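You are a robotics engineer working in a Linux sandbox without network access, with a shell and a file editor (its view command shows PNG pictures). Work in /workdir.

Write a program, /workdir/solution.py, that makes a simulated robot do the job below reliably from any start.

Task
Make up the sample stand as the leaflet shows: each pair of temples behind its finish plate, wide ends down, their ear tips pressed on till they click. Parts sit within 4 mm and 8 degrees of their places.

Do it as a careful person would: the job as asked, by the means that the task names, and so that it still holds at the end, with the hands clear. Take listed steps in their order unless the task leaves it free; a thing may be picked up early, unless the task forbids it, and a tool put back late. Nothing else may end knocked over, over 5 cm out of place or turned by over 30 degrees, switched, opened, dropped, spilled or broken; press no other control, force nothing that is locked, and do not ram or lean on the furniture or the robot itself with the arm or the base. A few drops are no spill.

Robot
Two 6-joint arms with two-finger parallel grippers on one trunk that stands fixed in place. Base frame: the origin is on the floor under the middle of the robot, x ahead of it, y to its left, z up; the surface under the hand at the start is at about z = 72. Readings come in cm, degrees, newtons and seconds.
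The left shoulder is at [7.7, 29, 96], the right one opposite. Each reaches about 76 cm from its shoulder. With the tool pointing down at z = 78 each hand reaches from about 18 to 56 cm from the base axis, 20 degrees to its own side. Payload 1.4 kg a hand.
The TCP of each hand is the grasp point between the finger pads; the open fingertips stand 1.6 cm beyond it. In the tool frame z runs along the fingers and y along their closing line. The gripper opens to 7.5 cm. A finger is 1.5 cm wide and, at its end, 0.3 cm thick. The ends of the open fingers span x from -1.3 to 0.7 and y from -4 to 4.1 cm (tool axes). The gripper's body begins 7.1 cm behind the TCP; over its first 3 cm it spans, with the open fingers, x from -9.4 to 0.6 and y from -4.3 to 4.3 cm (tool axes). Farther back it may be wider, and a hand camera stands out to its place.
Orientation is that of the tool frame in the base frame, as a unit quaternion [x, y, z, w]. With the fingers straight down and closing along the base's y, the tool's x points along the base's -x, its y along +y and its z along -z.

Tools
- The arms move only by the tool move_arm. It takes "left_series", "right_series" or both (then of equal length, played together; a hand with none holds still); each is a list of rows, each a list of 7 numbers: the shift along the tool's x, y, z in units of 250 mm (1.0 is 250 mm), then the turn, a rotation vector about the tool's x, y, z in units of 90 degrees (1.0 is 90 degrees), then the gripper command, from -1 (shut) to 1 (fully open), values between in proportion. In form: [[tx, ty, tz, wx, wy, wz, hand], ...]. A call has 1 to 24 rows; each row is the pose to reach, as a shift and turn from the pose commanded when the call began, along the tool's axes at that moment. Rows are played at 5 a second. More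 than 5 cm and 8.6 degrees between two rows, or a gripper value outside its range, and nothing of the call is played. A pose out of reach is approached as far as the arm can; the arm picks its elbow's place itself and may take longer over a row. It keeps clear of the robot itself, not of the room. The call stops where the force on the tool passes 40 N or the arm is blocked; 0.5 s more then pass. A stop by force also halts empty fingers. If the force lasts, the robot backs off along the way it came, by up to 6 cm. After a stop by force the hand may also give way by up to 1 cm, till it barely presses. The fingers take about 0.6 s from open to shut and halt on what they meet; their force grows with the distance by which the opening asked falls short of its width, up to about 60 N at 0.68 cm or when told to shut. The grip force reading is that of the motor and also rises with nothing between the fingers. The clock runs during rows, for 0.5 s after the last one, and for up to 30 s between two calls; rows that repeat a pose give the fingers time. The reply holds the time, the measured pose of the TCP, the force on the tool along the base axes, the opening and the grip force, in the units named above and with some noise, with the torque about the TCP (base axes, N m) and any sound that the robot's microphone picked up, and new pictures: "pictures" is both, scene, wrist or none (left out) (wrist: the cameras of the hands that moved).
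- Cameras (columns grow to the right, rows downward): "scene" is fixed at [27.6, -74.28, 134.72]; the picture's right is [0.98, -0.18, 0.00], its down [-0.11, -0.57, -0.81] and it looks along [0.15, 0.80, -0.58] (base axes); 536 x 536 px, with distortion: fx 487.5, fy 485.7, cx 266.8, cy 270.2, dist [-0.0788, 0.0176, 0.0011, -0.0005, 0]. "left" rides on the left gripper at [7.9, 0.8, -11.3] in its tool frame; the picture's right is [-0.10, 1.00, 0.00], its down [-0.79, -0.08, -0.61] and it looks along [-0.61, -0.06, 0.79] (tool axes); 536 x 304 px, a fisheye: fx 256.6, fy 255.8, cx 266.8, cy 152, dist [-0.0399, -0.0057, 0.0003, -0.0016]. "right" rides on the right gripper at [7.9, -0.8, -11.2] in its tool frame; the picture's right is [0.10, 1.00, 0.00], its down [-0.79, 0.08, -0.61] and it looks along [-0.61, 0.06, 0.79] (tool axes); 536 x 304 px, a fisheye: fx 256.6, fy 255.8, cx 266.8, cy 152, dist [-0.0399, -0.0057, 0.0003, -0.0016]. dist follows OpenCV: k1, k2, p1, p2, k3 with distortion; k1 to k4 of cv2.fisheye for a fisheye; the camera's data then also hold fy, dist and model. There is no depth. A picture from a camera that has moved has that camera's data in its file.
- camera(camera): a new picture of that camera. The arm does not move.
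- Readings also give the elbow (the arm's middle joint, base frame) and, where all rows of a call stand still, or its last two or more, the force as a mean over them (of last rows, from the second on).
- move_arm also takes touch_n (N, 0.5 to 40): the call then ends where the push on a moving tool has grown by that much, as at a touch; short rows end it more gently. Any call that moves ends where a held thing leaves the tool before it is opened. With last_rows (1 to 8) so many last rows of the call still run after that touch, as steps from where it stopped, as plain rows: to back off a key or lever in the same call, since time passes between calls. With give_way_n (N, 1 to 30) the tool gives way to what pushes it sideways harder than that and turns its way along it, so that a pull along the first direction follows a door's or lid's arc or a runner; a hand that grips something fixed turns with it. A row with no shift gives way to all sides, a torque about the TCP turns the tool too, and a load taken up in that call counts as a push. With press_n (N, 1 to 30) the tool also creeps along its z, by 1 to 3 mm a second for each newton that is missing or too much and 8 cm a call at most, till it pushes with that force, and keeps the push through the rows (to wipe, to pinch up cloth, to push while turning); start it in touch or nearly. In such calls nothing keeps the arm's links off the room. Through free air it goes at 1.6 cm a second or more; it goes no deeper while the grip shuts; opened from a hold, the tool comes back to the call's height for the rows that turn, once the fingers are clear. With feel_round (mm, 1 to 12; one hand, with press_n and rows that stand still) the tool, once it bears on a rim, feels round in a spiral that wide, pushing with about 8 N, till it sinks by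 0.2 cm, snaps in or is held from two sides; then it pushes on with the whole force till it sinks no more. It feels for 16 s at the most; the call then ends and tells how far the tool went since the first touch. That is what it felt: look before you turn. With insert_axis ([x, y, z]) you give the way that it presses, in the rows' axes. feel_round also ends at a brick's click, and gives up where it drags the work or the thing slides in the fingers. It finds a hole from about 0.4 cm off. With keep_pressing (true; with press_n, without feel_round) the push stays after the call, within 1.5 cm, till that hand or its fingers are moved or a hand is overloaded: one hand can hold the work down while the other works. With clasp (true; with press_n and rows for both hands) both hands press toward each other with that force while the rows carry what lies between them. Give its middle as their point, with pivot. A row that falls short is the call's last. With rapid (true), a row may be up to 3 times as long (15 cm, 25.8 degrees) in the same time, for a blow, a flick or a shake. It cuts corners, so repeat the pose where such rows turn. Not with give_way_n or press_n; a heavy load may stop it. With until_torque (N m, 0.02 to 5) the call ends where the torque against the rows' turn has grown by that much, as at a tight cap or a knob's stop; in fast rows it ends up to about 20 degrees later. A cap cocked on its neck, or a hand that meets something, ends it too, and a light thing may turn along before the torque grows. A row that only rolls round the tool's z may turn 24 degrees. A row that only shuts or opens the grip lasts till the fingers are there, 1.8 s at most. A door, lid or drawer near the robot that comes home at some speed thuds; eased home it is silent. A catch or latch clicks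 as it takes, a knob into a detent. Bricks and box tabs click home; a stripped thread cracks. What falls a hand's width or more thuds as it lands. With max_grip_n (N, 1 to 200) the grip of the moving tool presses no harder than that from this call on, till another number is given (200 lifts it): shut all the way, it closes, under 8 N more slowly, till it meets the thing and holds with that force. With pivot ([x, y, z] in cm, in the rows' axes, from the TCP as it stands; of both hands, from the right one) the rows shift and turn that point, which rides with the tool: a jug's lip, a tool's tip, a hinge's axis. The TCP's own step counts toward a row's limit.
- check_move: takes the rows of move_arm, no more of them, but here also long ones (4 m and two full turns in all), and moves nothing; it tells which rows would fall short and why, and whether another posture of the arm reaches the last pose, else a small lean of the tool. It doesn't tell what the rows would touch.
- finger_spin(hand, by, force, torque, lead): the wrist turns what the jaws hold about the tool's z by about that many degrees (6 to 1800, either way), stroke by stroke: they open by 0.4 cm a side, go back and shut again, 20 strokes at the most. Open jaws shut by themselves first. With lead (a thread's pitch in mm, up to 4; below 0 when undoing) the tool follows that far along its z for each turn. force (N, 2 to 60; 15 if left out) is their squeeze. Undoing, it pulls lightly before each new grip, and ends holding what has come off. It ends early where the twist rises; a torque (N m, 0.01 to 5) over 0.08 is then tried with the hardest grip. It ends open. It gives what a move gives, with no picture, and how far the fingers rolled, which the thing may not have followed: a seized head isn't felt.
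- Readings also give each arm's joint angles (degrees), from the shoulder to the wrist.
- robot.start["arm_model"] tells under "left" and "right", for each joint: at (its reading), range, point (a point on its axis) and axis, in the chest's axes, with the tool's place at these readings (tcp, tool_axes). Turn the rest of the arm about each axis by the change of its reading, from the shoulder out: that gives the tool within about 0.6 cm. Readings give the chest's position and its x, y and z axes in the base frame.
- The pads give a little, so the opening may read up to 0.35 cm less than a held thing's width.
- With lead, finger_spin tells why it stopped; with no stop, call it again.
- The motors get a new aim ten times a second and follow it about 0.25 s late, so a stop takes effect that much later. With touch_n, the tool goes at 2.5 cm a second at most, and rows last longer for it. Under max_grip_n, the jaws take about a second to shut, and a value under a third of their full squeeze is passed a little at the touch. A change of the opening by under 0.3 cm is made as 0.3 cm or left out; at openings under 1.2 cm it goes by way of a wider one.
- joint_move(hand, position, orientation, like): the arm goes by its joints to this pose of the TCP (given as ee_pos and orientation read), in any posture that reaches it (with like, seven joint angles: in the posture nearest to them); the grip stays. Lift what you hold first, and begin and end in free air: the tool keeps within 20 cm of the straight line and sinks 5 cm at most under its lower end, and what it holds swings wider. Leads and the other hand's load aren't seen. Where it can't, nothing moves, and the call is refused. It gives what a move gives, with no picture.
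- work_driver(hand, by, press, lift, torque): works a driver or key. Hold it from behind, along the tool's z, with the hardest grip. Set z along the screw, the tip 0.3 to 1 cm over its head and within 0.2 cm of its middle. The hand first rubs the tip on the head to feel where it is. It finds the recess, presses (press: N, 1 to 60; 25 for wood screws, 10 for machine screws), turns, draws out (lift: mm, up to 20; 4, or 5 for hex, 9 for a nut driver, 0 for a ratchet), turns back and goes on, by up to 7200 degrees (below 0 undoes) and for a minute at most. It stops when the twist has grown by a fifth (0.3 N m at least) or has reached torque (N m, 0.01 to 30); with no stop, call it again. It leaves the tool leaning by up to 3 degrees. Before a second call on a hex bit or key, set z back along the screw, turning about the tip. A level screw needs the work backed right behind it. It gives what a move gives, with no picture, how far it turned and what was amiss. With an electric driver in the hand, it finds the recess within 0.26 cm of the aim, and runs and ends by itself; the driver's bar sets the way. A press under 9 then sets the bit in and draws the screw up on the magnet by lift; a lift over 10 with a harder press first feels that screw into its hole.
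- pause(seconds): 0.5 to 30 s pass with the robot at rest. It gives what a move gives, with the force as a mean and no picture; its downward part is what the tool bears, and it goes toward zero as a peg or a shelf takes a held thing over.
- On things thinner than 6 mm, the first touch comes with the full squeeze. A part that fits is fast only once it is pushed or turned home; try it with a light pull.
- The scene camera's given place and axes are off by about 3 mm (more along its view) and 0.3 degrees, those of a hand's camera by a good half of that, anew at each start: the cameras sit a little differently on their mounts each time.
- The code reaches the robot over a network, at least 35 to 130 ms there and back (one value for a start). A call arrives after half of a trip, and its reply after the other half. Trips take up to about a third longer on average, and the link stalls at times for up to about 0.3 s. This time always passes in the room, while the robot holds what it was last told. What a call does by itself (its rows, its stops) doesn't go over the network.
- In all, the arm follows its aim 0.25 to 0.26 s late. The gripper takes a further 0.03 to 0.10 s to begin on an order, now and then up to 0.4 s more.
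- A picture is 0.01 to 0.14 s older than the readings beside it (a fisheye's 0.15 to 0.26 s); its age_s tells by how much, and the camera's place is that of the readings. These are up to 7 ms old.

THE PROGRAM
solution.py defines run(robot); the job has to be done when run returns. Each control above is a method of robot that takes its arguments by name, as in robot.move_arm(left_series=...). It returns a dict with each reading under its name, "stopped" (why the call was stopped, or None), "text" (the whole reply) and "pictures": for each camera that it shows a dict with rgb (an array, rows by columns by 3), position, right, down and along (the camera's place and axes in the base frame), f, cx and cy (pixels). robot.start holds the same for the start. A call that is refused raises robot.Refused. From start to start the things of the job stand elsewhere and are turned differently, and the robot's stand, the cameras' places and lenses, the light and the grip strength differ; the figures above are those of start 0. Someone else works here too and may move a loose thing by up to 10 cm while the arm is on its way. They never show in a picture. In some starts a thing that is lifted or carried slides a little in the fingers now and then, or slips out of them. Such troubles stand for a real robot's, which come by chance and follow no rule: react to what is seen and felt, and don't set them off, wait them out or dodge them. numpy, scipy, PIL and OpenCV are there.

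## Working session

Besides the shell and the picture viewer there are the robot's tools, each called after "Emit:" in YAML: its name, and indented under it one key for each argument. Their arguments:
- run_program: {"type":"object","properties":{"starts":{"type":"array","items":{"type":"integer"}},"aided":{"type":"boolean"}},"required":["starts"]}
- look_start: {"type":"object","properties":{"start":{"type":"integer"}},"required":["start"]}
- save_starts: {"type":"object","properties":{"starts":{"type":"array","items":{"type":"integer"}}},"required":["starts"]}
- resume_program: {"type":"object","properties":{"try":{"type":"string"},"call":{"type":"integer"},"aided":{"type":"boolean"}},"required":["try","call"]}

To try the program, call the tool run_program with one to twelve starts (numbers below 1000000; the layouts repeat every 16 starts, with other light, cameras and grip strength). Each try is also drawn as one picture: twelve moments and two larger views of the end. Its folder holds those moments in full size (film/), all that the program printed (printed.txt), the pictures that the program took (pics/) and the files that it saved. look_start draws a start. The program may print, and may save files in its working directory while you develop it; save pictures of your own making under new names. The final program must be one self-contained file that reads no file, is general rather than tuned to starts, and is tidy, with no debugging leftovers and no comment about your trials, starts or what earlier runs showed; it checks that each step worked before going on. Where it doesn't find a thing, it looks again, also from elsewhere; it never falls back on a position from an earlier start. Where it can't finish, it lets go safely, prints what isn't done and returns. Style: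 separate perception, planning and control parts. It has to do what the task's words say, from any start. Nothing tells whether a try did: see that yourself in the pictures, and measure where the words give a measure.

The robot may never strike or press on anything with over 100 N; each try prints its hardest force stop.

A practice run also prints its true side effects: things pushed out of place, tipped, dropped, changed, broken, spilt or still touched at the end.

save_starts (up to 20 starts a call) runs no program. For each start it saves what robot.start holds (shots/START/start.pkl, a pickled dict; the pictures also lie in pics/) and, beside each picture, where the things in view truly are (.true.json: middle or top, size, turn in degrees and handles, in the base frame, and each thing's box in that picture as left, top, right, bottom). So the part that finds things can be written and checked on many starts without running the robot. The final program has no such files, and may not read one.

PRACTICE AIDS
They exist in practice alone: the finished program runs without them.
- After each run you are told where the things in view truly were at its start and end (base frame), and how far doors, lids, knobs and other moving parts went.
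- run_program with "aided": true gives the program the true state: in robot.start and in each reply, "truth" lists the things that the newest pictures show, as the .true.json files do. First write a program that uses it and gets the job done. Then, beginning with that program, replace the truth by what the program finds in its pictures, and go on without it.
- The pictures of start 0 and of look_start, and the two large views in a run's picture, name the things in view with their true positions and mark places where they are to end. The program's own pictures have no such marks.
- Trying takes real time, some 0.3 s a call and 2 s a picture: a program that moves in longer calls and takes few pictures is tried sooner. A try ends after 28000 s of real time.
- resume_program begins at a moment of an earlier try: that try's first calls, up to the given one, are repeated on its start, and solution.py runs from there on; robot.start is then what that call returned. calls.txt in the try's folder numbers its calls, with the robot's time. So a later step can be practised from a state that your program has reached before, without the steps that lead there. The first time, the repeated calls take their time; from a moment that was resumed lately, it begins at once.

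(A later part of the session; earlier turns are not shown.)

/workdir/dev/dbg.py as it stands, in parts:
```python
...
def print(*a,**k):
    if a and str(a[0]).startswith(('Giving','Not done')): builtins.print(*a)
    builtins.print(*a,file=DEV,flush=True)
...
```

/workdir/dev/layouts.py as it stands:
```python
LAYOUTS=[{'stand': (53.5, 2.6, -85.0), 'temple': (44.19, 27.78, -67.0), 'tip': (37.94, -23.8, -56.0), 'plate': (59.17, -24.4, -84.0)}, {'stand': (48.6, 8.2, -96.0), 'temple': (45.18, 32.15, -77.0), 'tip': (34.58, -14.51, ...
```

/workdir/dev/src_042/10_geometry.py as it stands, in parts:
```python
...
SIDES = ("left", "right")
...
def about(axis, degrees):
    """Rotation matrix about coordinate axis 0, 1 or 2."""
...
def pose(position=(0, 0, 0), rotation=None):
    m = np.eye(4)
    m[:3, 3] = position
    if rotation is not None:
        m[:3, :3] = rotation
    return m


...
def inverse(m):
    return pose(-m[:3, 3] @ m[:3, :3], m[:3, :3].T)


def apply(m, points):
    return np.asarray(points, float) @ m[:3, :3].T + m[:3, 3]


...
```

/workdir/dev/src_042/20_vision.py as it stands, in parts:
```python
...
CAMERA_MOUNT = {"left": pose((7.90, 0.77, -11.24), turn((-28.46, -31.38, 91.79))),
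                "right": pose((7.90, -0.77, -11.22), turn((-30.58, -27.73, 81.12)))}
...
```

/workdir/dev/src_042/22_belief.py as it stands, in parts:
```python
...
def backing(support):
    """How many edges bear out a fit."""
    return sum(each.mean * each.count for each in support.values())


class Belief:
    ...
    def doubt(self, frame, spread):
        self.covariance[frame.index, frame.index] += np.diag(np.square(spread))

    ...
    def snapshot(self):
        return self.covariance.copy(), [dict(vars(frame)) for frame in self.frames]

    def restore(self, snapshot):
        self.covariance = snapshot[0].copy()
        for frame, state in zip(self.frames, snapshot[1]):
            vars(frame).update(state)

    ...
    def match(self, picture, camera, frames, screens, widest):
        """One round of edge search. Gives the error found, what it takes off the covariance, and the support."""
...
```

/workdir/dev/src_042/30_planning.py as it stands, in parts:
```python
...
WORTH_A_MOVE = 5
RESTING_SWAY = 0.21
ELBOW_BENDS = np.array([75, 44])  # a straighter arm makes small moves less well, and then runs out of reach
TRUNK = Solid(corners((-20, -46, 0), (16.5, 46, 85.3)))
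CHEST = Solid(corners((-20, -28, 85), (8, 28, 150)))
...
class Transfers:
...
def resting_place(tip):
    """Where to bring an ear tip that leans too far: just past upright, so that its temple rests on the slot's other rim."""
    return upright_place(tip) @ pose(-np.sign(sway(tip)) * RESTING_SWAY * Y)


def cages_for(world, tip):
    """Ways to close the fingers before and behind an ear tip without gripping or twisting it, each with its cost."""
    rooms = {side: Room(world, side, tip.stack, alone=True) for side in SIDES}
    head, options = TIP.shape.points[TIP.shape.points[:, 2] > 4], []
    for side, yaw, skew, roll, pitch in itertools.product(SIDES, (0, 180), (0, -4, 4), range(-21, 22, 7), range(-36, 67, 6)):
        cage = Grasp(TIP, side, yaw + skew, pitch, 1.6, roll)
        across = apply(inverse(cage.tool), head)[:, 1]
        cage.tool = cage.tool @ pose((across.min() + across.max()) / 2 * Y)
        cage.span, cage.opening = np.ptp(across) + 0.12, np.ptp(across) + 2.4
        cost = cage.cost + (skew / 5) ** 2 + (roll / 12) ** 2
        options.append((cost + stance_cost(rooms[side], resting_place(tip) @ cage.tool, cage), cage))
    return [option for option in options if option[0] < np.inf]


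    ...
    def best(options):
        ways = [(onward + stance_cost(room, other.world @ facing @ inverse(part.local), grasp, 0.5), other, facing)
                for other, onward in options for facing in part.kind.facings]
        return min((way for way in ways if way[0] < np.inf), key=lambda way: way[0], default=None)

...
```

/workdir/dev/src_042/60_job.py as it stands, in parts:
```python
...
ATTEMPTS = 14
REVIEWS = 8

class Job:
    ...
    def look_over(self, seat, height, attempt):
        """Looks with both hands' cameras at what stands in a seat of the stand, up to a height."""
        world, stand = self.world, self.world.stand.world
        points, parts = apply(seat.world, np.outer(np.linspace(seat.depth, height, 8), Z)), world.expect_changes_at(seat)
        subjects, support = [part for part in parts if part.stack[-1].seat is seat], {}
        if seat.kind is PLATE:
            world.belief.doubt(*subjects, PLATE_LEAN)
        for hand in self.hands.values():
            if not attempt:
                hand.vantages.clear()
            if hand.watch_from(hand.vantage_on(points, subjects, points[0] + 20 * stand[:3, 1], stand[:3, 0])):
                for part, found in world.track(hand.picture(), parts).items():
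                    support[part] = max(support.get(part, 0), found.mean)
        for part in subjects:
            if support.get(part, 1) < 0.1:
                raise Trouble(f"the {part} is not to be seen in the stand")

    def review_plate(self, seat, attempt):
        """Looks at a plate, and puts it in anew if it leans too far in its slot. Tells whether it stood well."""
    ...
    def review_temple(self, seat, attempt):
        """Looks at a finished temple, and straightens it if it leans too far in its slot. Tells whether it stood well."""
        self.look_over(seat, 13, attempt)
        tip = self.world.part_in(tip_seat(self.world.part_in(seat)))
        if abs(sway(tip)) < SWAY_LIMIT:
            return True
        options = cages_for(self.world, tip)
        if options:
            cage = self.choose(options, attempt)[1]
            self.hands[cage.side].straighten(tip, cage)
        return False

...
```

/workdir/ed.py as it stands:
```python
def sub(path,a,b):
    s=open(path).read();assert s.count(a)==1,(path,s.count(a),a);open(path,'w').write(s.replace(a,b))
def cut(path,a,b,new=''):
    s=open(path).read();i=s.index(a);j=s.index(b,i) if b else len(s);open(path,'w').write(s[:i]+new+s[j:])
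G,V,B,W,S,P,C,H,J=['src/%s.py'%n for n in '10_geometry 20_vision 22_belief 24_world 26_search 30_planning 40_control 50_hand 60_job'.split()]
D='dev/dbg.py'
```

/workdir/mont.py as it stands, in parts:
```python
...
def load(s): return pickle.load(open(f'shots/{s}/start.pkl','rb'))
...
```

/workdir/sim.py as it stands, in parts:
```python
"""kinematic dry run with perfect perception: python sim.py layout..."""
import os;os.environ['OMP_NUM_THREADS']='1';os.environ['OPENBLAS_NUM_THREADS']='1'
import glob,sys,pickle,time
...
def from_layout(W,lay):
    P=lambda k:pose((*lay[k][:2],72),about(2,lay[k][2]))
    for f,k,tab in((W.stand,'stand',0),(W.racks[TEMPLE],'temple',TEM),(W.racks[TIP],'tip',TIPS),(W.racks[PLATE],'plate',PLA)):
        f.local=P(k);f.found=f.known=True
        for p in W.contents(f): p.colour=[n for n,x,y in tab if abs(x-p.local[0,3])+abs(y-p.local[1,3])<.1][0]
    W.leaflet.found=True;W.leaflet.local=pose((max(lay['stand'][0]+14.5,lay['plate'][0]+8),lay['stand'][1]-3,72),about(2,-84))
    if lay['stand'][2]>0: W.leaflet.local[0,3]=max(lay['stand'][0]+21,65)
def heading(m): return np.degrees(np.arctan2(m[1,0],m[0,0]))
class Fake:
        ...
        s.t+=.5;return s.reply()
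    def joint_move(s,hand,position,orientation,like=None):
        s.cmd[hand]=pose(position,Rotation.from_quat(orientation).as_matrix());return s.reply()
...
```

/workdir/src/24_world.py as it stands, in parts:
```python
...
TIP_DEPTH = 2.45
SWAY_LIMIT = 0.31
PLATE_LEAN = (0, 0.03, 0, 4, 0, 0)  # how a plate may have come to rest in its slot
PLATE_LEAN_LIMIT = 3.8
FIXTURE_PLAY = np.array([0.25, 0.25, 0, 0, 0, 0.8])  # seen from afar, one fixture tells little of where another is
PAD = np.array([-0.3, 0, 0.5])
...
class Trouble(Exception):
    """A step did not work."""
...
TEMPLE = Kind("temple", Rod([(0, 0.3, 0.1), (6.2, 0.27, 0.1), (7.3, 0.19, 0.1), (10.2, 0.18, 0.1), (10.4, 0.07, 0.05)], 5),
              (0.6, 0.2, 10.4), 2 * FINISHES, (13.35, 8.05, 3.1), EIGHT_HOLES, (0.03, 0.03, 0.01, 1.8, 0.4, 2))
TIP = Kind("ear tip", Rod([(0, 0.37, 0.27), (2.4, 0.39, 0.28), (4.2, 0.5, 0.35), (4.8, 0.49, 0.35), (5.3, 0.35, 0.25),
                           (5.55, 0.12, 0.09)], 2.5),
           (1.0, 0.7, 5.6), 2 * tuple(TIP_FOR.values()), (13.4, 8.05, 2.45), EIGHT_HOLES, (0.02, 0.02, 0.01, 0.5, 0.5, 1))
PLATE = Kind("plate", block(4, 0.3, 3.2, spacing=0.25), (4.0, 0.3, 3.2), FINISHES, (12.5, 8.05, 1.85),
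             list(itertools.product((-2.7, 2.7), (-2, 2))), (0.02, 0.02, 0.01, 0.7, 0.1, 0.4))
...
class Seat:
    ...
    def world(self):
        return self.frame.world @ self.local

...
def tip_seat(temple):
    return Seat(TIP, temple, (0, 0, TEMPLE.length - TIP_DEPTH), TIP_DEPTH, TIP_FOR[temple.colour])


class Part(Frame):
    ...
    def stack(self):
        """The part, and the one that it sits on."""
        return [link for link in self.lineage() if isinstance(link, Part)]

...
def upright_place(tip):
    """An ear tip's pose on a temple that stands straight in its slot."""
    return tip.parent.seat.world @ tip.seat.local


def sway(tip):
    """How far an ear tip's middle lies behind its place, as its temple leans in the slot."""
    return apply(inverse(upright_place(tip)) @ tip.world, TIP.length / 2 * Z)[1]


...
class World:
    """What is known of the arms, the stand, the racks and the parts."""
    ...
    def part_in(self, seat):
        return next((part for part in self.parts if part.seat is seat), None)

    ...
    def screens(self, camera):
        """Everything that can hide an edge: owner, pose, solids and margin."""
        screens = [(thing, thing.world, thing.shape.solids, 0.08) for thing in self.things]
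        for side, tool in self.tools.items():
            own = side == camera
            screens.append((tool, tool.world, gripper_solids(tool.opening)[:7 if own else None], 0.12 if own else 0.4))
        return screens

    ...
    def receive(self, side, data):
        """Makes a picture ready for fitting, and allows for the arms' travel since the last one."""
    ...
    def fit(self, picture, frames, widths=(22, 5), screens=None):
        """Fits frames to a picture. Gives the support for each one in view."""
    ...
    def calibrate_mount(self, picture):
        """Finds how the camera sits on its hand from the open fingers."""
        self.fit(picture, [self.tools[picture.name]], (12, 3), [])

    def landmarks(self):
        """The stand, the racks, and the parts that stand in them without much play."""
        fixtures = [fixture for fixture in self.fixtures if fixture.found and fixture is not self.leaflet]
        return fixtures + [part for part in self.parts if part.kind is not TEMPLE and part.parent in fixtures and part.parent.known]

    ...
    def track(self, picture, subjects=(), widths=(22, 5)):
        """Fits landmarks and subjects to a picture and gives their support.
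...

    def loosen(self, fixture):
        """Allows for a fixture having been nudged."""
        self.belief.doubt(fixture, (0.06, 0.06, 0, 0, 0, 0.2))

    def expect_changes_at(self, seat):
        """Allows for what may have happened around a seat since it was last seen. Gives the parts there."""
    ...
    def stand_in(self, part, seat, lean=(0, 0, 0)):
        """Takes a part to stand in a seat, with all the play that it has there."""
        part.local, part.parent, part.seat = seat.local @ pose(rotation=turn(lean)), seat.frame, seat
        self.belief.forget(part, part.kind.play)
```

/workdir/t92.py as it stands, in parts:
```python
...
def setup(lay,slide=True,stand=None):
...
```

```bash
cd /workdir; for r in 039 041 032 031; do timeout 40 python fin.py $r 2>/dev/null | cut -c1-260 | head -40; break; done
```

```text
runs/039_start101
  temple   0,-2,-0/1   0,-1,-0/0   0, 1,-0/2   0,-2,-0/1   0, 1,-0/2   0,-1,-0/1  -1,-1,-0/1  -1,-0,-0/0
     tip   0,-4,0/1   0,-1,0/0   0, 3,0/2   1, 4,0/3  -0, 5,0/3   1, 5,0/3  -0, 5,0/3
   plate  -0,-1,-0/0  -0,-0,-0/0  -0,-1,-0/0   1, 0,-0/0
runs/039_start102
  temple  -1,-2,-0/1  -1,-2,-0/1  -1, 1,-0/1  -0,-2,-0/1  -1,-1,-0/1  -1,-1,-0/2  -1,-0,-0/0  -1,-1,-0/1
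     tip  -1,-3,0/1  -1,-3,0/1  -1, 2,0/1
   plate  -0,-2,-0/0  -1,-0,-0/0  -1,-1,-0/0  -1, 0,-0/0
runs/039_start104
  temple  -0,-2,-0/1  -0,-3,-0/2  -0,-2,-0/1  -0,-2,-0/1  -0,-1,-0/1  -0,-1,-0/1  -1, 1,-0/1  -0, 2,-0/1
     tip  -0,-3,0/1  -0,-4,0/2  -1,-4,0/1  -0,-2,0/1  -1, 4,0/2
   plate  -1,-1,-0/0  -1,-1,-0/0  -1,-1,-0/0   0, 0,-0/0
runs/039_start105
  temple   0,-2,-0/1   0,-2,-0/1  -0, 1,-0/2   0,-1,-0/1   0,-1,-0/1  -0,-1,-0/1  -0,-1,-0/1   0, 0,-0/1
     tip   0,-3,0/1   0,-2,0/1  -0, 3,0/2   0,-2,0/1   0,-2,0/1
   plate   0,-1,-0/0   0,-1,-0/0  -0,-0,-0/0   0,-0,-0/0
runs/039_start108
  temple  -0,-1,-0/1  -0,-1,-0/0  -1, 1,-0/2  -1, 1,-0/2  -1, 1,-0/1  -1,-1,-0/2  -0, 0,-0/0  -0, 1,-0/1
     tip  -0,-2,0/1  -0,-1,0/0  -0,-5,0/3  -1, 3,0/2  -0,-6,0/3
   plate  -1,-1,-0/0   1,-0,-0/0   1,-0,-0/0   0, 0,-0/0
runs/039_start109
  temple  -0,-2,-0/2  -1, 0,-0/2  -0, 1,-0/1  -0,-1,-0/1  -0,-1,-0/1   0, 1,-0/2  -0, 2,-0/1   0, 3,-0/1
     tip  -0,-3,0/2  -0, 2,0/2  -0, 2,0/1
   plate   0,-1,-0/0   0,-1,-0/0   0,-1,-0/0   1, 1,-0/0
runs/039_start111
  temple   0,-1,-0/1   0,-1,-0/1   0,-1,-0/1   0,-1,-0/2   0,-0,-0/1   0,-1,-0/1   0,-1,-0/1   0,-1,-0/1
     tip   0,-1,0/1   0,-1,0/1   0,-1,0/1
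   plate  -0, 0,-0/0  -0, 1,-0/0  -0, 0,-0/0  -0, 1,-0/0
runs/039_start114
  temple  -1,-2,-0/1  -1,-1,-0/1  -0,-2,-0/1  -0,-1,-0/1  -0,-1,-0/0  -1,-1,-0/2   0,-2,-0/2   0,-0,-0/0
     tip  -1,-2,0/1  -1,-2,0/1  -0,-3,0/1  -1,-2,0/1  -0, 5,0/3
   plate  -1, 0,-0/0  -1, 0,-0/0  -1, 0,-0/0  -0,-0,-0/0
runs/039_start119
  temple   0,-0,-0/2  -0,-1,-0/2   0, 1,-0/1   1,-1,-0/1   1,-1,-0/2  -0,-1,-0/2   1, 1,-0/1  -0,-1,-0/1
     tip   1,-2,0/2  -0,-3,0/2   0, 2,0/1  -0,-2,0/1  -0,-3,0/2   1, 4,0/2  -0,-0,0/0
   plate   0, 0,-0/0   0, 0,-0/0   0,-1,-0/8   1,-0,-0/0
runs/039_start122
  temple  -1,-3,-0/2   0,-1,-0/1  -1,-1,-0/1  -1,-1,-0/1   0,-0,-0/1  -1,-1,-0/1  -1,-1,-0/1  -1,-0,-0/1
     tip  -1,-4,0/2   0,-2,0/1  -1,-2,0/1  -0, 4,0/3
   plate   1,-1,-0/0   1,-0,-0/0   1, 0,-0/0   1, 1,-0/0
```

```bash
cd /workdir; cat > t94.py <<'EOF'
import os;os.environ['OMP_NUM_THREADS']='1';os.environ['OPENBLAS_NUM_THREADS']='1'
import sys,json,re
exec(open('sim.py').read().split('def heading')[0])
from PIL import Image
cv2.setNumThreads(1)
ST={224:(53.5,2.6,-85),225:(48.7,8.2,-96),226:(47.5,1.9,-78),227:(52.1,5.8,-90),228:(52,-3.5,-103),229:(56,-4.4,-88),230:(36.9,9.7,-89),231:(55.3,16,-94),232:(56.9,-4.9,-73),233:(43.8,14.7,-85),234:(47.1,7,-87),235:(43.9,-3.6,-83)}
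def one(s):
    W=World();from_layout(W,LAYOUTS[s%16]);W.stand.local=pose((*ST[s][:2],72),about(2,ST[s][2]));W.leaflet.found=False
    for seat in W.seats:
        if seat.colour:
            p=next(p for p in W.parts if p.kind is seat.kind and p.colour==seat.colour and p.parent is not W.stand);W.stand_in(p,seat)
            if seat.kind is TEMPLE:
                q=tip_seat(p);t=next(t for t in W.parts if t.kind is TIP and t.colour==q.colour and t.parent is W.racks[TIP]);W.stand_in(t,q)
    order=sorted([x for x in W.seats if x.kind is TEMPLE and x.colour],key=lambda seat:-np.linalg.norm((seat.world-W.racks[TEMPLE].world)[:2,3]))
    for r in W.racks.values(): r.found=False
    fs=sorted(glob.glob(f'runs/044_start{s}/pics/*t.png'),key=lambda f:int(re.match(r'\d+',os.path.basename(f)).group()))[-40:]
    P=[]
    for f in fs:
        d=json.load(open(f[:-3]+'json'));d['rgb']=np.array(Image.open(f).convert('RGB'));side='left' if 'left' in os.path.basename(f) else 'right'
        if P and P[-1][0]==side and np.linalg.norm(np.subtract(d['position'],P[-1][1]['position']))<1: P.pop()
        P.append((side,d))
    P=P[-20:]
    for t in W.tools.values(): t.opening=7.5
    seen=set()
    for side,d in P[:4]:
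        pic=W.receive(side,d)
        if side not in seen: W.calibrate_mount(pic)
        snap=W.belief.snapshot();best=None
        for k in range(1 if side in seen else 4):
            W.belief.restore(snap);su=W.fit(pic,W.landmarks(),(60,25,8,3))
            if best is None or backing(su)>best[0]: best=(backing(su),W.belief.snapshot())
        W.belief.restore(best[1]);seen.add(side)
    snap=W.belief.snapshot();sf=dict(W.seen_from);out=[]
    for wide in eval(os.environ.get('WIDE','[0,1.5]')):
        W.belief.restore(snap);W.seen_from=dict(sf);res={}
        for k,seat in enumerate(order):
            parts=W.expect_changes_at(seat);temple=W.part_in(seat);tip=W.part_in(tip_seat(temple))
            W.belief.doubt(temple,(0,0,0,0,wide,0));sup=[]
            for side,d in P[4+2*k:6+2*k]:
                try: su=W.track(W.receive(side,d),parts);sup.append(side[0]+'%.0f'%(10*su[tip].mean) if tip in su else '--')
                except Gone: sup.append('GG')
            o=10*apply(inverse(upright_place(tip))@tip.world,TIP.length/2*Z)
            res[seat.local[0,3]]='%+.1f,%+.1f %s'%(o[0],o[1],''.join(sup))
        out.append(f'{s} w{wide:.1f} '+' | '.join(res[x] for x in sorted(res)))
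    print('\n'.join(out),flush=True)
from multiprocessing import Pool
with Pool(2) as p: p.map(one,[int(a) for a in sys.argv[1:]],1)
EOF
timeout 100 python t94.py 234 235 232 230 228 231
```

```text
234 w0.0 +0.5,-1.5 l8r7 | -0.9,+3.0 l6r4 | +0.4,-2.0 l8r8 | +0.2,-1.6 l8r8 | +0.2,-1.7 l8r7 | -0.3,-1.9 l8r7 | -0.2,-1.5 l8r7 | -0.1,-1.2 l8r7
234 w1.5 +0.4,-1.6 l9r7 | +0.0,+2.7 l6r5 | +0.0,-2.0 l9r8 | -0.2,-1.6 l10r8 | -0.7,-1.1 l9r7 | -1.0,-1.5 l9r7 | -0.6,-1.3 l8r7 | -0.6,-0.8 l9r7
235 w0.0 +0.2,-1.2 l8r7 | +0.1,+3.4 l8r7 | +0.0,-1.8 l8r7 | -1.4,-6.4 l9r0 | -0.2,+3.8 l8r7 | -0.1,-1.5 l8r7 | +0.4,-0.5 l8r6 | -0.0,-1.2 l8r7
235 w1.5 +0.1,-1.3 l8r7 | -0.2,+3.3 l8r7 | -6.5,-7.3 l9r0 | -2.2,-6.8 l9r0 | -0.2,+3.8 l8r7 | -0.1,-1.5 l8r7 | +0.4,-0.5 l8r6 | -0.1,-1.2 l8r7
232 w0.0 -0.3,-1.6 l8r7 | +0.3,-1.2 l8r7 | +0.2,-1.3 l8r7 | +0.3,-2.2 l8r7 | +0.3,-1.8 l6-- | +0.2,-0.9 l8r8 | -0.4,+2.9 l8r4 | -0.4,-2.0 l8r6
232 w1.5 -0.4,-1.6 l8r7 | +0.4,-1.3 l8r7 | +0.2,-1.4 l9r7 | +0.4,-2.3 l8r7 | +2.1,-1.7 l6-- | +0.3,-0.9 l8r8 | -0.5,+2.9 l8r4 | -0.5,-2.0 l8r6
230 w0.0 +0.6,-2.0 l8r7 | -2.9,-0.7 l9r4 | +1.0,+1.7 l9r9 | +1.0,-3.8 l9r9 | -0.6,-3.3 l9r7 | +1.1,-4.2 l7r8 | -0.1,-2.1 l8r8 | -0.4,-2.2 l8r8
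230 w1.5 +0.5,-2.0 l8r7 | -4.2,+0.1 l9r4 | +1.4,+1.5 l9r9 | +1.1,-3.8 l9r9 | -1.9,-1.8 l9r7 | -2.7,-0.7 l8r7 | -0.9,-1.4 l9r7 | -2.3,-0.7 l8r7
228 w0.0 -0.0,-1.9 l6r2 | +0.3,-2.7 l7r5 | +0.6,-2.3 l7r7 | +1.3,+2.4 l7r7 | +0.4,+2.4 l6r7 | +0.7,-2.0 l7r7 | +0.4,-2.0 l7r7 | -0.2,-3.0 l8r7
228 w1.5 -0.4,-1.9 l6r3 | +0.1,-2.9 l7r4 | -5.3,-6.7 l9r0 | -6.8,-4.0 l9r0 | +0.4,+2.4 l6r7 | +0.6,-2.0 l7r7 | +0.1,-2.0 l8r7 | -0.4,-2.9 l9r7
231 w0.0 -0.7,+2.4 l7r6 | -1.0,+2.2 l9r6 | +0.1,+2.9 l8r7 | +0.0,-2.4 l8r7 | +0.3,-1.8 l7r5 | +0.3,+0.9 l7r6 | +0.4,-0.1 l8r7 | +0.2,-2.4 l8r7
231 w1.5 -0.9,+2.4 l7r6 | -1.4,+2.3 l9r6 | -0.4,+2.5 l8r7 | -9.7,-10.4 l9r5 | +0.4,-1.8 l7r5 | +0.2,+0.9 l8r6 | +0.5,-0.2 l8r7 | +0.3,-2.4 l7r7
```

```bash
cd /workdir; python - <<'EOF'
s=open('t94.py').read()
a=s.index("    snap=W.belief.snapshot();sf=");b=s.index("from multiprocessing")
s=s[:a]+'''    res={}
    for k,seat in enumerate(order):
        parts=W.expect_changes_at(seat);temple=W.part_in(seat);tip=W.part_in(tip_seat(temple));pics=[]
        for side,d in P[4+2*k:6+2*k]:
            pic=W.receive(side,d);pics=[p for p in pics if p.name!=side]+[pic]
            try: W.track(pic,parts)
            except Gone: pass
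        off=lambda:10*apply(inverse(upright_place(tip))@tip.world,TIP.length/2*Z)
        def score():
            su=[W.belief.match(p,W.cameras[p.name],tip.stack,W.screens(p.name),2.5)[2] for p in pics]
            return [x[f].mean if f in x else np.nan for x in su for f in tip.stack]
        before=W.belief.snapshot();o=off();sc=score();txt='%5.1f: now %+.1f,%+.1f %s %.2f ||'%(seat.local[0,3],o[0],o[1],''.join('%d'%min(9,10*v) if v==v else '-' for v in sc),np.nanmean(sc))
        for lean in (-2.8,-1.4,0,1.4,2.8):
            W.belief.restore(before);W.stand_in(temple,seat,(0,lean,0))
            for p in pics: W.fit(p,tip.stack,(22,5))
            o=off();txt+=' %+.1f,%+.1f %.2f |'%(o[0],o[1],np.nanmean(score()))
        W.belief.restore(before);res[seat.local[0,3]]=txt
    print(s,'\\n'+'\\n'.join(res[x] for x in sorted(res)),flush=True)
'''+s[b:]
open('t95.py','w').write(s)
EOF
timeout 100 python t95.py 234 235 232 230 228 231
```

```text
234 
-12.4: now +0.5,-1.5 8869 0.83 || -2.5,-2.8 0.79 | -1.8,-3.2 0.80 | +0.4,-1.5 0.83 | +1.1,-1.9 0.83 | +2.0,-2.0 0.80 |
 -9.2: now -0.8,+3.0 5838 0.67 || -4.1,+3.8 0.69 | -2.8,+3.4 0.68 | +0.2,+2.7 0.72 | +1.9,+1.8 0.69 | +6.0,+1.1 0.62 |
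 -5.2: now +0.4,-2.0 7476 0.64 || -5.8,-5.8 0.39 | -0.7,-1.5 0.66 | +0.3,-1.8 0.65 | +1.0,-2.2 0.64 | +1.8,-2.5 0.62 |
 -2.0: now +0.2,-1.6 7475 0.64 || -6.2,-5.8 0.41 | -0.8,-1.1 0.66 | +0.2,-1.5 0.64 | +0.8,-1.9 0.64 | +5.3,+1.7 0.42 |
  2.0: now +0.2,-1.7 7868 0.81 || -1.8,-1.2 0.78 | -0.5,-1.3 0.80 | +0.2,-1.7 0.81 | +0.8,-2.0 0.80 | +1.8,-2.2 0.78 |
  5.2: now -0.3,-1.9 7979 0.83 || -2.0,-1.2 0.81 | -1.1,-1.4 0.84 | -0.2,-2.0 0.83 | +0.6,-2.4 0.82 | +1.4,-2.6 0.79 |
  9.2: now -0.2,-1.5 7666 0.67 || -5.5,-5.7 0.40 | -0.8,-1.2 0.67 | -0.1,-1.6 0.68 | +0.6,-2.0 0.67 | +1.3,-2.2 0.65 |
 12.4: now -0.1,-1.2 7667 0.70 || -2.5,+0.2 0.67 | -1.3,-0.3 0.71 | -0.0,-1.2 0.70 | +1.0,-1.8 0.69 | +2.1,-2.5 0.66 |
235 
-12.4: now +0.2,-1.2 8877 0.78 || -3.9,-4.4 0.56 | -0.5,-1.3 0.77 | +0.1,-1.3 0.78 | +0.6,-1.2 0.78 | +1.5,-0.9 0.76 |
 -9.2: now +0.1,+3.4 7868 0.78 || -4.6,-2.9 0.54 | -0.7,+2.7 0.76 | +0.1,+3.4 0.78 | +0.5,+3.4 0.78 | +5.2,+10.3 0.48 |
 -5.2: now +0.0,-1.8 8565 0.65 || -5.7,-6.7 0.43 | -0.8,-1.7 0.65 | -0.0,-1.7 0.65 | +0.6,-1.8 0.65 | +3.8,+1.1 0.43 |
 -2.0: now -1.4,-6.4 8602 0.45 || -3.9,-7.9 0.44 | -2.2,-6.7 0.45 | -1.1,-6.2 0.45 | +4.1,-1.0 0.67 | +5.0,-1.0 0.66 |
  2.0: now -0.2,+3.8 7868 0.81 || -3.3,+2.0 0.69 | -0.9,+4.1 0.81 | -0.2,+3.8 0.81 | +0.5,+3.5 0.81 | +1.5,+3.6 0.78 |
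  5.2: now -0.1,-1.5 7869 0.83 || -6.1,-7.2 0.56 | -0.8,-1.2 0.82 | -0.1,-1.5 0.83 | +0.7,-1.8 0.82 | +1.5,-2.0 0.79 |
  9.2: now +0.4,-0.5 7655 0.63 || -5.1,-5.0 0.40 | -0.6,-0.1 0.65 | +0.3,-0.5 0.63 | +1.0,-0.9 0.62 | +1.7,-1.0 0.60 |
 12.4: now -0.0,-1.2 7766 0.70 || -5.4,-6.0 0.45 | -1.0,-0.8 0.70 | -0.0,-1.2 0.70 | +0.9,-1.7 0.69 | +1.8,-2.2 0.65 |
232 
-12.4: now -0.3,-1.6 8868 0.81 || -1.9,-1.9 0.78 | -0.7,-1.5 0.81 | -0.3,-1.6 0.81 | +0.2,-1.7 0.80 | +1.7,-0.8 0.75 |
 -9.2: now +0.3,-1.2 8978 0.84 || -2.3,-2.4 0.68 | -0.2,-1.0 0.84 | +0.3,-1.2 0.84 | +0.9,-1.4 0.84 | +1.8,-1.1 0.82 |
 -5.2: now +0.2,-1.3 8266 0.62 || -5.4,-5.4 0.34 | -0.5,-1.1 0.63 | +0.2,-1.3 0.61 | +0.7,-1.5 0.61 | +3.6,+0.7 0.39 |
 -2.0: now +0.3,-2.2 8366 0.62 || -6.4,-7.2 0.41 | -0.5,-1.9 0.64 | +0.2,-2.1 0.62 | +0.7,-2.4 0.62 | +3.3,-0.6 0.44 |
  2.0: now +0.2,-1.8 -- nan || -5.2,+0.0 nan | -2.6,+0.0 nan | +0.0,+0.0 nan | +2.7,+0.0 nan | +5.3,+0.0 nan |
  5.2: now +0.3,-0.9 7888 0.84 || -1.4,+0.0 0.84 | -0.6,-0.2 0.86 | +0.1,-0.7 0.84 | +0.7,-1.2 0.84 | +1.5,-1.6 0.81 |
  9.2: now -0.4,+2.9 7636 0.61 || -6.5,-1.8 0.44 | -0.9,+3.3 0.60 | -0.3,+2.8 0.61 | +0.3,+2.2 0.61 | +3.0,+4.1 0.49 |
 12.4: now -0.4,-2.0 7756 0.69 || -7.0,-7.1 0.49 | -1.1,-1.6 0.70 | -0.3,-2.1 0.69 | +0.5,-2.6 0.68 | +5.7,+2.0 0.41 |
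230 
-12.4: now +0.4,-1.7 7878 0.82 || -2.6,-2.4 0.76 | -0.3,-1.6 0.82 | +0.3,-1.7 0.82 | +1.0,-1.9 0.82 | +4.3,-0.3 0.64 |
 -9.2: now +1.3,-1.6 7858 0.76 || -4.4,+0.9 0.71 | -3.0,+0.6 0.72 | -1.6,+0.1 0.75 | +2.8,-2.5 0.77 | +4.4,-3.7 0.76 |
 -5.2: now +1.0,+1.7 8395 0.68 || -1.6,+2.1 0.57 | +0.4,+1.9 0.68 | +1.0,+1.6 0.68 | +1.6,+1.4 0.68 | +2.6,+1.0 0.65 |
 -2.0: now +1.0,-3.8 9684 0.72 || -2.6,-5.2 0.52 | +0.3,-3.5 0.73 | +1.0,-3.8 0.73 | +1.6,-4.0 0.73 | +2.2,-4.2 0.71 |
  2.0: now -0.5,-3.3 7878 0.81 || -2.4,-2.0 0.79 | -1.2,-2.8 0.81 | +0.6,-4.3 0.84 | +1.7,-4.9 0.84 | +3.0,-6.0 0.84 |
  5.2: now +1.1,-4.2 7889 0.84 || -3.8,-0.3 0.78 | -2.2,-1.5 0.78 | +1.5,-4.7 0.85 | +2.4,-5.3 0.83 | +3.0,-5.6 0.83 |
  9.2: now -0.1,-2.1 7375 0.61 || -2.4,-0.4 0.57 | -1.2,-1.3 0.60 | -0.0,-2.1 0.63 | +1.8,-3.7 0.64 | +4.8,-6.3 0.62 |
 12.4: now -0.4,-2.2 8676 0.72 || -3.1,-0.1 0.67 | -1.9,-1.1 0.70 | -0.6,-2.1 0.72 | +1.2,-3.6 0.72 | +4.2,-6.2 0.66 |
231 
-12.4: now -0.7,+2.4 7869 0.77 || -4.8,-0.8 0.53 | -1.3,+2.5 0.76 | -0.8,+2.5 0.77 | +1.2,+4.2 0.72 | +1.9,+4.5 0.71 |
 -9.2: now -1.0,+2.2 8969 0.83 || -5.4,-1.2 0.56 | -1.5,+2.3 0.83 | -0.9,+2.0 0.84 | +0.0,+1.9 0.83 | +2.4,+3.6 0.72 |
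 -5.2: now +0.1,+2.9 7576 0.69 || -5.1,-1.5 0.44 | -0.7,+3.0 0.68 | +0.1,+3.0 0.69 | +0.6,+2.8 0.68 | +5.1,+7.3 0.43 |
 -2.0: now +0.0,-2.4 7575 0.65 || -5.5,-6.9 0.41 | -0.5,-2.2 0.64 | +0.0,-2.3 0.65 | +2.9,+0.1 0.53 | +3.5,-0.1 0.53 |
  2.0: now +0.4,-1.8 7848 0.75 || -5.0,-5.8 0.50 | -0.5,-1.5 0.75 | +0.2,-1.7 0.75 | +0.9,-1.9 0.74 | +2.9,-0.5 0.64 |
  5.2: now +0.3,+0.9 7868 0.78 || -1.2,+1.4 0.76 | -0.3,+1.2 0.78 | +0.3,+0.9 0.78 | +1.0,+0.5 0.78 | +1.7,+0.2 0.76 |
  9.2: now +0.4,-0.1 7665 0.67 || -5.6,-5.2 0.39 | -0.3,+0.2 0.66 | +0.4,-0.1 0.67 | +1.1,-0.5 0.67 | +1.7,-0.8 0.66 |
 12.4: now +0.2,-2.4 7666 0.68 || -5.4,-7.1 0.41 | -0.9,-1.8 0.68 | +0.2,-2.4 0.68 | +1.1,-3.0 0.67 | +2.1,-3.4 0.64 |
228 
-12.4: now -0.1,-1.9 5927 0.61 || -4.7,-5.6 0.52 | -3.7,-5.7 0.53 | +0.4,-2.1 0.64 | +1.3,-2.2 0.63 | +2.2,-2.3 0.62 |
 -9.2: now +0.3,-2.7 6948 0.71 || -5.5,-7.2 0.47 | -0.4,-2.4 0.72 | +0.2,-2.8 0.71 | +0.9,-3.1 0.71 | +1.6,-3.3 0.70 |
 -5.2: now +0.6,-2.3 7675 0.66 || -5.0,-6.5 0.47 | -0.2,-2.1 0.66 | +0.7,-2.3 0.67 | +1.3,-2.7 0.68 | +5.8,+1.4 0.42 |
 -2.0: now +1.3,+2.4 7675 0.67 || -6.1,-3.8 0.46 | -2.0,-0.1 0.49 | +1.1,+2.4 0.69 | +1.8,+1.9 0.67 | +2.6,+1.7 0.66 |
  2.0: now +0.4,+2.4 6868 0.76 || -3.1,+0.6 0.56 | -0.1,+2.7 0.76 | +0.4,+2.3 0.77 | +1.1,+1.9 0.76 | +1.8,+1.5 0.75 |
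  5.2: now +0.7,-2.0 7868 0.78 || -2.6,-3.3 0.58 | -0.0,-1.7 0.77 | +0.7,-2.1 0.78 | +1.3,-2.5 0.77 | +2.0,-2.8 0.76 |
  9.2: now +0.4,-2.0 7575 0.65 || -5.1,-6.1 0.38 | -0.4,-1.8 0.65 | +0.5,-2.1 0.66 | +1.3,-2.6 0.66 | +2.1,-2.7 0.64 |
 12.4: now -0.2,-3.0 8566 0.68 || -2.0,-1.9 0.65 | -1.1,-2.4 0.68 | -0.3,-2.9 0.69 | +0.6,-3.5 0.68 | +1.6,-4.0 0.64 |
/workdir/t95.py:44: RuntimeWarning: Mean of empty slice
  before=W.belief.snapshot();o=off();sc=score();txt='%5.1f: now %+.1f,%+.1f %s %.2f ||'%(seat.local[0,3],o[0],o[1],''.join('%d'%min(9,10*v) if v==v else '-' for v in sc),np.nanmean(sc))
/workdir/t95.py:48: RuntimeWarning: Mean of empty slice
  o=off();txt+=' %+.1f,%+.1f %.2f |'%(o[0],o[1],np.nanmean(score()))
```

```bash
cd /workdir; cat > /tmp/e.py <<'EOF'
from ed import *
sub(W,'''SWAY_LIMIT = 0.31
''','''SWAY_LIMIT = 0.31
TOPPLES = (-2.8, -1.4, 1.4, 2.8)  # how far a temple may have tipped along its slot
''')
sub(W,'''    """How far an ear tip's middle lies behind its place, as its temple leans in the slot."""
    return apply(inverse(upright_place(tip)) @ tip.world, TIP.length / 2 * Z)[1]
''','''    """How far an ear tip's middle lies from its place, along the row and to the back, as its temple leans in the slot."""
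    return apply(inverse(upright_place(tip)) @ tip.world, TIP.length / 2 * Z)[:2]


def toppled(tip):
    """Whether an ear tip's temple leans along the row."""
    return abs(sway(tip)[0]) > SWAY_LIMIT
''')
sub(W,'''    def loosen(self, fixture):
''','''    def agreement(self, pictures, frames):
        """How well pictures bear out frames as they are."""
        supports = [self.belief.match(picture, self.cameras[picture.name], frames, self.screens(picture.name), 2.5)[2]
                    for picture in pictures]
        return np.mean([support.get(frame).mean for support in supports for frame in support] or [0])

    def allow_for_toppling(self, pictures, tip):
        """Takes an ear tip's temple to lean along the row, if pictures from two sides bear that out clearly better."""
        before = self.belief.snapshot()
        options = [(self.agreement(pictures, tip.stack) + 0.11, before)]
        for lean in TOPPLES if len(pictures) == 2 and options[0][0] < 0.8 else ():
            self.belief.restore(before)
            self.stand_in(tip.parent, tip.parent.seat, (0, lean, 0))
            for picture in pictures:
                self.fit(picture, tip.stack)
            options.append((self.agreement(pictures, tip.stack), self.belief.snapshot()))
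        self.belief.restore(max(options, key=lambda option: option[0])[1])

    def loosen(self, fixture):
''')
sub(W,"support.get(frame).mean for support in supports for frame in support","each.mean for support in supports for each in support.values()")
sub(P,'''    """Where to bring an ear tip that leans too far: just past upright, so that its temple rests on the slot's other rim."""
    return upright_place(tip) @ pose(-np.sign(sway(tip)) * RESTING_SWAY * Y)
''','''    """Where to bring an ear tip that leans too far.

    Along the row that is upright; across it, just past upright, so that its temple rests on the slot's other rim.
    """
    back = sway(tip)[1]
    return upright_place(tip) @ pose((back if toppled(tip) else -np.sign(back) * RESTING_SWAY) * Y)
''')
sub(P,'''    """Ways to close the fingers before and behind an ear tip without gripping or twisting it, each with its cost."""''','''    """Ways to close the fingers against an ear tip's lean without gripping or twisting it, each with its cost."""''')
sub(P,'''    for side, yaw, skew, roll, pitch in itertools.product(SIDES, (0, 180), (0, -4, 4), range(-21, 22, 7), range(-36, 67, 6)):
''','''    yaws, leeway = ((90, 270), 2) if toppled(tip) else ((0, 180), 2.4)
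    for side, yaw, skew, roll, pitch in itertools.product(SIDES, yaws, (0, -4, 4), range(-21, 22, 7), range(-36, 67, 6)):
''')
sub(P,"np.ptp(across) + 2.4","np.ptp(across) + leeway")
sub(J,'''        """Looks with both hands' cameras at what stands in a seat of the stand, up to a height."""''','''        """Looks with both hands' cameras at what stands in a seat of the stand, up to a height. Gives the pictures."""''')
sub(J,"subjects, support = [part for part in parts if part.stack[-1].seat is seat], {}","subjects, support, pictures = [part for part in parts if part.stack[-1].seat is seat], {}, []")
sub(J,'''                for part, found in world.track(hand.picture(), parts).items():
''','''                pictures.append(hand.picture())
                for part, found in world.track(pictures[-1], parts).items():
''')
sub(J,'''                raise Trouble(f"the {part} is not to be seen in the stand")
''','''                raise Trouble(f"the {part} is not to be seen in the stand")
        return pictures
''')
sub(J,'''        self.look_over(seat, 13, attempt)
        tip = self.world.part_in(tip_seat(self.world.part_in(seat)))
        if abs(sway(tip)) < SWAY_LIMIT:
''','''        tip = self.world.part_in(tip_seat(self.world.part_in(seat)))
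        self.world.allow_for_toppling(self.look_over(seat, 13, attempt), tip)
        if np.abs(sway(tip)).max() <= SWAY_LIMIT:
''')
EOF
PYTHONPATH=. python /tmp/e.py; grep -n "sway(" src/*.py
cat > t96.py <<'EOF'
import sys,json,re
exec(open('sim.py').read().split('def heading')[0])
ST={224:(53.5,2.6,-85),225:(48.7,8.2,-96),226:(47.5,1.9,-78),227:(52.1,5.8,-90),228:(52,-3.5,-103),229:(56,-4.4,-88),230:(36.9,9.7,-89),231:(55.3,16,-94),232:(56.9,-4.9,-73),233:(43.8,14.7,-85),234:(47.1,7,-87),235:(43.9,-3.6,-83)}
for s in ST:
    S=pose((*ST[s][:2],72),about(2,ST[s][2]))
    fs=sorted(glob.glob(f'runs/044_start{s}/pics/*t.json'),key=lambda f:int(re.match(r'\d+',os.path.basename(f)).group()));out=[]
    for f in fs:
        d=json.load(open(f));side='left' if 'left' in os.path.basename(f) else 'right'
        T=pose(d['position'],np.column_stack([d['right'],d['down'],d['along']]))@inverse(CAMERA_MOUNT[side]);L=inverse(S)@T;p=apply(L,PAD)
        if p[2]<6 and abs(p[0])<14 and abs(p[1]+2.6)<2: out=[]
        elif p[2]<15.3 and abs(p[1]-2.6)<2.5 and abs(p[0])<14.5:
            k='%s%+.0f'%(side[0],p[0]);n=int(re.match(r'\d+',os.path.basename(f)).group())
            if not out or n-out[-1][1]>14: out.append([k,n,np.degrees(np.arcsin(L[2,1])),np.degrees(np.arccos(-L[2,2])),1])
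            else: out[-1][1]=n;out[-1][4]+=1
    print(s,' '.join('%s@%d(r%.0f,p%.0f,n%d)'%tuple(o) for o in out))
EOF
python t96.py
```

```text
src/24_world.py:122:def sway(tip):
src/24_world.py:129:    return abs(sway(tip)[0]) > SWAY_LIMIT
src/30_planning.py:161:    back = sway(tip)[1]
src/60_job.py:207:        if np.abs(sway(tip)).max() <= SWAY_LIMIT:
224 l-1@119(r1,p39,n14) l-4@157(r-0,p30,n5) l-9@191(r0,p31,n6) l-12@233(r-0,p26,n6) l+13@278(r1,p63,n6) l+10@316(r-0,p51,n4) l+6@354(r1,p51,n5) l+3@410(r1,p43,n7) l-14@1201(r4,p35,n1)
225 r+12@1017(r1,p36,n3) r+9@1038(r-6,p36,n2) l+2@1060(r8,p30,n1)
226 r+12@1370(r-12,p27,n1) r+13@1538(r-4,p30,n1)
227 r+5@1172(r-8,p49,n1)
228 r+9@1128(r-1,p37,n1) r-6@1200(r-8,p44,n1) l-13@1250(r13,p34,n2) r+5@1294(r-1,p43,n2)
229 l-9@34(r-0,p25,n2) l-7@110(r-2,p42,n2) l-2@203(r-2,p53,n9) l-5@249(r-1,p41,n7) l-9@297(r-2,p41,n8) l-12@338(r-1,p32,n6) r+1@397(r1,p62,n7) r+1@436(r2,p42,n8) r+9@488(r1,p56,n5) r+4@538(r1,p52,n7) l+2@587(r-3,p59,n7) l-5@1484(r3,p59,n2) l-9@1502(r11,p43,n2) l-13@1519(r4,p53,n2) l-5@1740(r11,p48,n2)
230 l+4@1025(r-3,p15,n1) l+1@1042(r-3,p21,n1) l-3@1059(r-4,p15,n2) l-10@1084(r-4,p16,n3) l-13@1105(r-4,p16,n2) l+4@1180(r-3,p15,n2) l+1@1198(r-3,p21,n1) l-3@1215(r-3,p15,n2) l-6@1237(r-4,p21,n2) l-6@1304(r-4,p22,n3) l-14@1354(r-4,p24,n1)
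231 r+13@1283(r-5,p61,n3) r+13@1488(r-5,p66,n3) r+13@1584(r-5,p60,n2)
232 r+12@1277(r21,p28,n2) r+9@1313(r-20,p24,n5) r+5@1340(r-20,p36,n3) l-11@1384(r1,p44,n1) r+5@1486(r-19,p35,n4) r+9@1597(r20,p32,n2) r+5@1637(r-20,p36,n5) r+9@1716(r21,p32,n5) r+5@1747(r-21,p37,n2) r+9@1816(r21,p32,n2) r+5@1894(r-19,p35,n2)
233 l+12@1149(r-3,p31,n1) l+9@1187(r-3,p32,n3) l-2@1208(r-3,p20,n2) l-5@1225(r-2,p26,n1) l-13@1250(r-2,p20,n2)
234 r+11@1229(r-1,p46,n2) l-2@1248(r6,p24,n1) l-5@1290(r-1,p36,n6)
235 l-3@66(r4,p30,n6) l-6@103(r4,p27,n6) l-10@142(r3,p20,n7) l-13@175(r3,p17,n6) r+12@215(r-5,p42,n6) l+8@270(r3,p58,n7) l+4@304(r3,p52,n6) l+1@340(r4,p39,n6) l-12@828(r-7,p43,n5) l-12@883(r-7,p43,n1) l-6@971(r-5,p32,n1) l-10@996(r-5,p26,n4) l-13@1016(r-5,p27,n2)
```

```bash
cd /workdir; cat > /tmp/e.py <<'EOF'
from ed import *
sub(P,"def cages_for(world, tip):","def cages_for(world, tip, rolls=range(-21, 22, 7)):")
sub(P,"(0, -4, 4), range(-21, 22, 7), range(-36, 67, 6)):","(0, -4, 4), rolls, range(-36, 67, 6)):")
sub(P,"RESTING_SWAY = 0.21\n","RESTING_SWAY = 0.21\nSTEEP_ROLLS = (-33, -27, 27, 33)  # these reach farther, but meet an ear tip less squarely\n")
sub(J,"options = cages_for(self.world, tip)\n","options = cages_for(self.world, tip) or cages_for(self.world, tip, STEEP_ROLLS)\n")
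sub(J,"REVIEWS = 8","REVIEWS = 10")
EOF
PYTHONPATH=. python /tmp/e.py
cat > t97.py <<'EOF'
import os;os.environ['OMP_NUM_THREADS']='1';os.environ['OPENBLAS_NUM_THREADS']='1'
exec(open('t92.py').read().split('def show')[0])
def one(a):
    lay,st=a;W=setup(lay,stand=st);out=[]
    for seat in W.seats:
        if seat.kind is PLATE and seat.colour: W.stand_in(next(p for p in W.parts if p.kind is PLATE and p.colour==seat.colour),seat)
    for seat in sorted([s for s in W.seats if s.kind is TEMPLE and s.colour],key=lambda s:s.local[0,3])[2:7]:
        t=W.part_in(seat);tip=W.part_in(tip_seat(t));row='%5.1f'%seat.local[0,3]
        for lean,rolls in (((2.6,0,0),range(-21,22,7)),((2.6,0,0),STEEP_ROLLS),((1,2.7,0),range(-21,22,7))):
            W.stand_in(t,seat,lean);o=cages_for(W,tip,rolls)
            if o:
                c,g=min(o,key=lambda x:x[0]);row+=' | n%d %.1f %s y%d p%d r%.0f span %.2f'%(len(o),c,g.side[0],g.yaw,g.pitch,np.degrees(np.arcsin(g.tool[2,1])),g.span)
            else: row+=' | none'
        W.stand_in(t,seat);out.append(row)
    print(lay,'\n'+'\n'.join(out),flush=True)
from multiprocessing import Pool
with Pool(2) as p: p.map(one,[(8,(56.9,-4.9,-73)),(11,(43.9,-3.6,-83))],1)
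EOF
timeout 100 python t97.py
```

```text
8 
 -5.2 | n108 2.7 l y0 p48 r7 span 0.89 | n142 6.7 l y0 p36 r27 span 1.15 | n214 1.7 r y90 p48 r0 span 1.12
 -2.0 | n74 3.5 l y0 p54 r7 span 0.89 | n142 7.1 l y0 p36 r27 span 1.15 | n192 1.6 r y90 p48 r0 span 1.12
  2.0 | n21 7.4 l y0 p42 r21 span 1.07 | n140 7.1 r y180 p18 r-27 span 1.15 | n162 1.5 r y90 p42 r0 span 1.12
  5.2 | n23 8.2 r y176 p30 r-21 span 1.08 | n137 7.1 r y180 p18 r-27 span 1.15 | n143 1.5 r y90 p42 r0 span 1.12
  9.2 | n24 10.0 r y176 p18 r-21 span 1.08 | n126 7.1 r y180 p12 r-27 span 1.15 | n138 1.5 r y90 p42 r0 span 1.12
11 
 -5.2 | n308 1.6 l y0 p30 r0 span 0.82 | n170 6.4 r y180 p12 r-27 span 1.15 | n380 1.1 l y90 p30 r0 span 1.12
 -2.0 | n309 1.8 l y0 p36 r0 span 0.82 | n161 6.4 l y0 p18 r27 span 1.15 | n367 1.1 r y90 p30 r0 span 1.12
  2.0 | n295 1.8 r y180 p24 r-7 span 0.89 | n145 6.4 r y180 p12 r-27 span 1.15 | n356 1.0 r y90 p24 r0 span 1.12
  5.2 | n319 1.7 r y180 p30 r0 span 0.82 | n148 6.5 r y180 p18 r-27 span 1.15 | n325 1.0 r y90 p24 r0 span 1.12
  9.2 | n290 1.7 r y180 p24 r0 span 0.82 | n143 6.4 r y180 p12 r-27 span 1.15 | n302 1.0 r y90 p18 r0 span 1.12
```

```bash
cd /workdir; python - <<'EOF'
s=open('t95.py').read()
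a=s.index("        off=lambda");b=s.index("    print(s,")
s=s[:a]+'''        o=10*sway(tip);W.allow_for_toppling(pics,tip);n=10*sway(tip)
        res[seat.local[0,3]]='%+.1f,%+.1f'%tuple(o)+(' -> %+.1f,%+.1f %s'%(*n,toppled(tip)) if abs(o-n).max()>.01 else '')
    print(s,' | '.join(res[x] for x in sorted(res)),flush=True)
'''+s[s.index("from multiprocessing"):]
open('t98.py','w').write(s)
EOF
timeout 120 python t98.py 235 234 224 225 226 227 229 233; sed -n '/LEAN/,$p' sim.py
```

```text
234 +0.5,-1.5 | -0.8,+2.9 | +0.5,-2.0 | +0.2,-1.6 | +0.2,-1.7 | -0.3,-1.9 | -0.2,-1.5 | -0.1,-1.2
235 +0.1,-1.3 | -0.0,+3.3 | -0.3,-1.8 | -1.4,-6.4 -> +4.1,-1.0 True | -0.2,+3.8 | -0.1,-1.5 | +0.4,-0.5 | -0.0,-1.2
224 +0.1,+1.6 | +1.3,+2.5 | +0.0,-0.1 | +0.0,-2.2 | -0.2,+1.1 | -0.2,+2.4 | -0.3,+1.8 | -0.1,-1.5
225 +1.3,+2.5 | +0.7,-0.9 | +0.5,-2.1 | +0.2,+0.8 | +0.9,+2.1 | +0.7,-1.4 | +0.4,-1.6 | +0.2,-1.7
226 -0.0,-0.6 | +0.1,-1.5 | -0.8,-2.3 | -0.3,-2.8 | -0.1,-2.0 | -0.4,-2.3 | +0.3,-2.7 | +0.1,-3.0
227 +0.5,-0.8 | -1.3,-2.8 | -0.2,-1.7 | -0.6,-1.7 | -0.0,-2.9 | -0.4,-2.9 | -0.4,+2.5 | -0.2,-2.1
229 +0.4,-1.1 | -0.1,-1.8 | +0.4,+1.7 | +0.1,-2.6 | +0.5,-1.4 | +0.2,-1.7 | -0.1,-1.9 | +0.1,+2.8
233 -0.1,-2.0 | -0.0,+2.9 | -0.9,-2.5 | -0.3,-1.8 | -0.4,+2.5 | -0.2,-1.4 | -1.2,-2.6 | -0.9,-2.3
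if os.environ.get('LEAN'): sway=lambda p:1
Hand.expect=lambda *a,**k:0
_st=Hand.straighten
def st(h,t,g):
    _st(h,t,g);OUT.append('S%s%d/%d/r%d|%d'%(g.side[0],g.yaw,g.pitch,np.degrees(np.arcsin(g.tool[2,1])),h.arm.joints[2]))
Hand.straighten=st
if __name__=='__main__':
  ATTEMPTS=2
  for i in map(int,sys.argv[1:]):
    R=Fake();J=Job(R);from_layout(J.world,LAYOUTS[i]);J.world.stand.local[0,3]-=float(os.environ.get('PULL',0));REVIEWS=1;t=time.time();OUT.clear()
    try: J.make_up();J.withdraw()
    except Trouble as e: print('FAIL',e)
    print(i,'cpu %.0f sim %.0f'%(time.time()-t,R.t),' '.join(OUT),flush=True)
```

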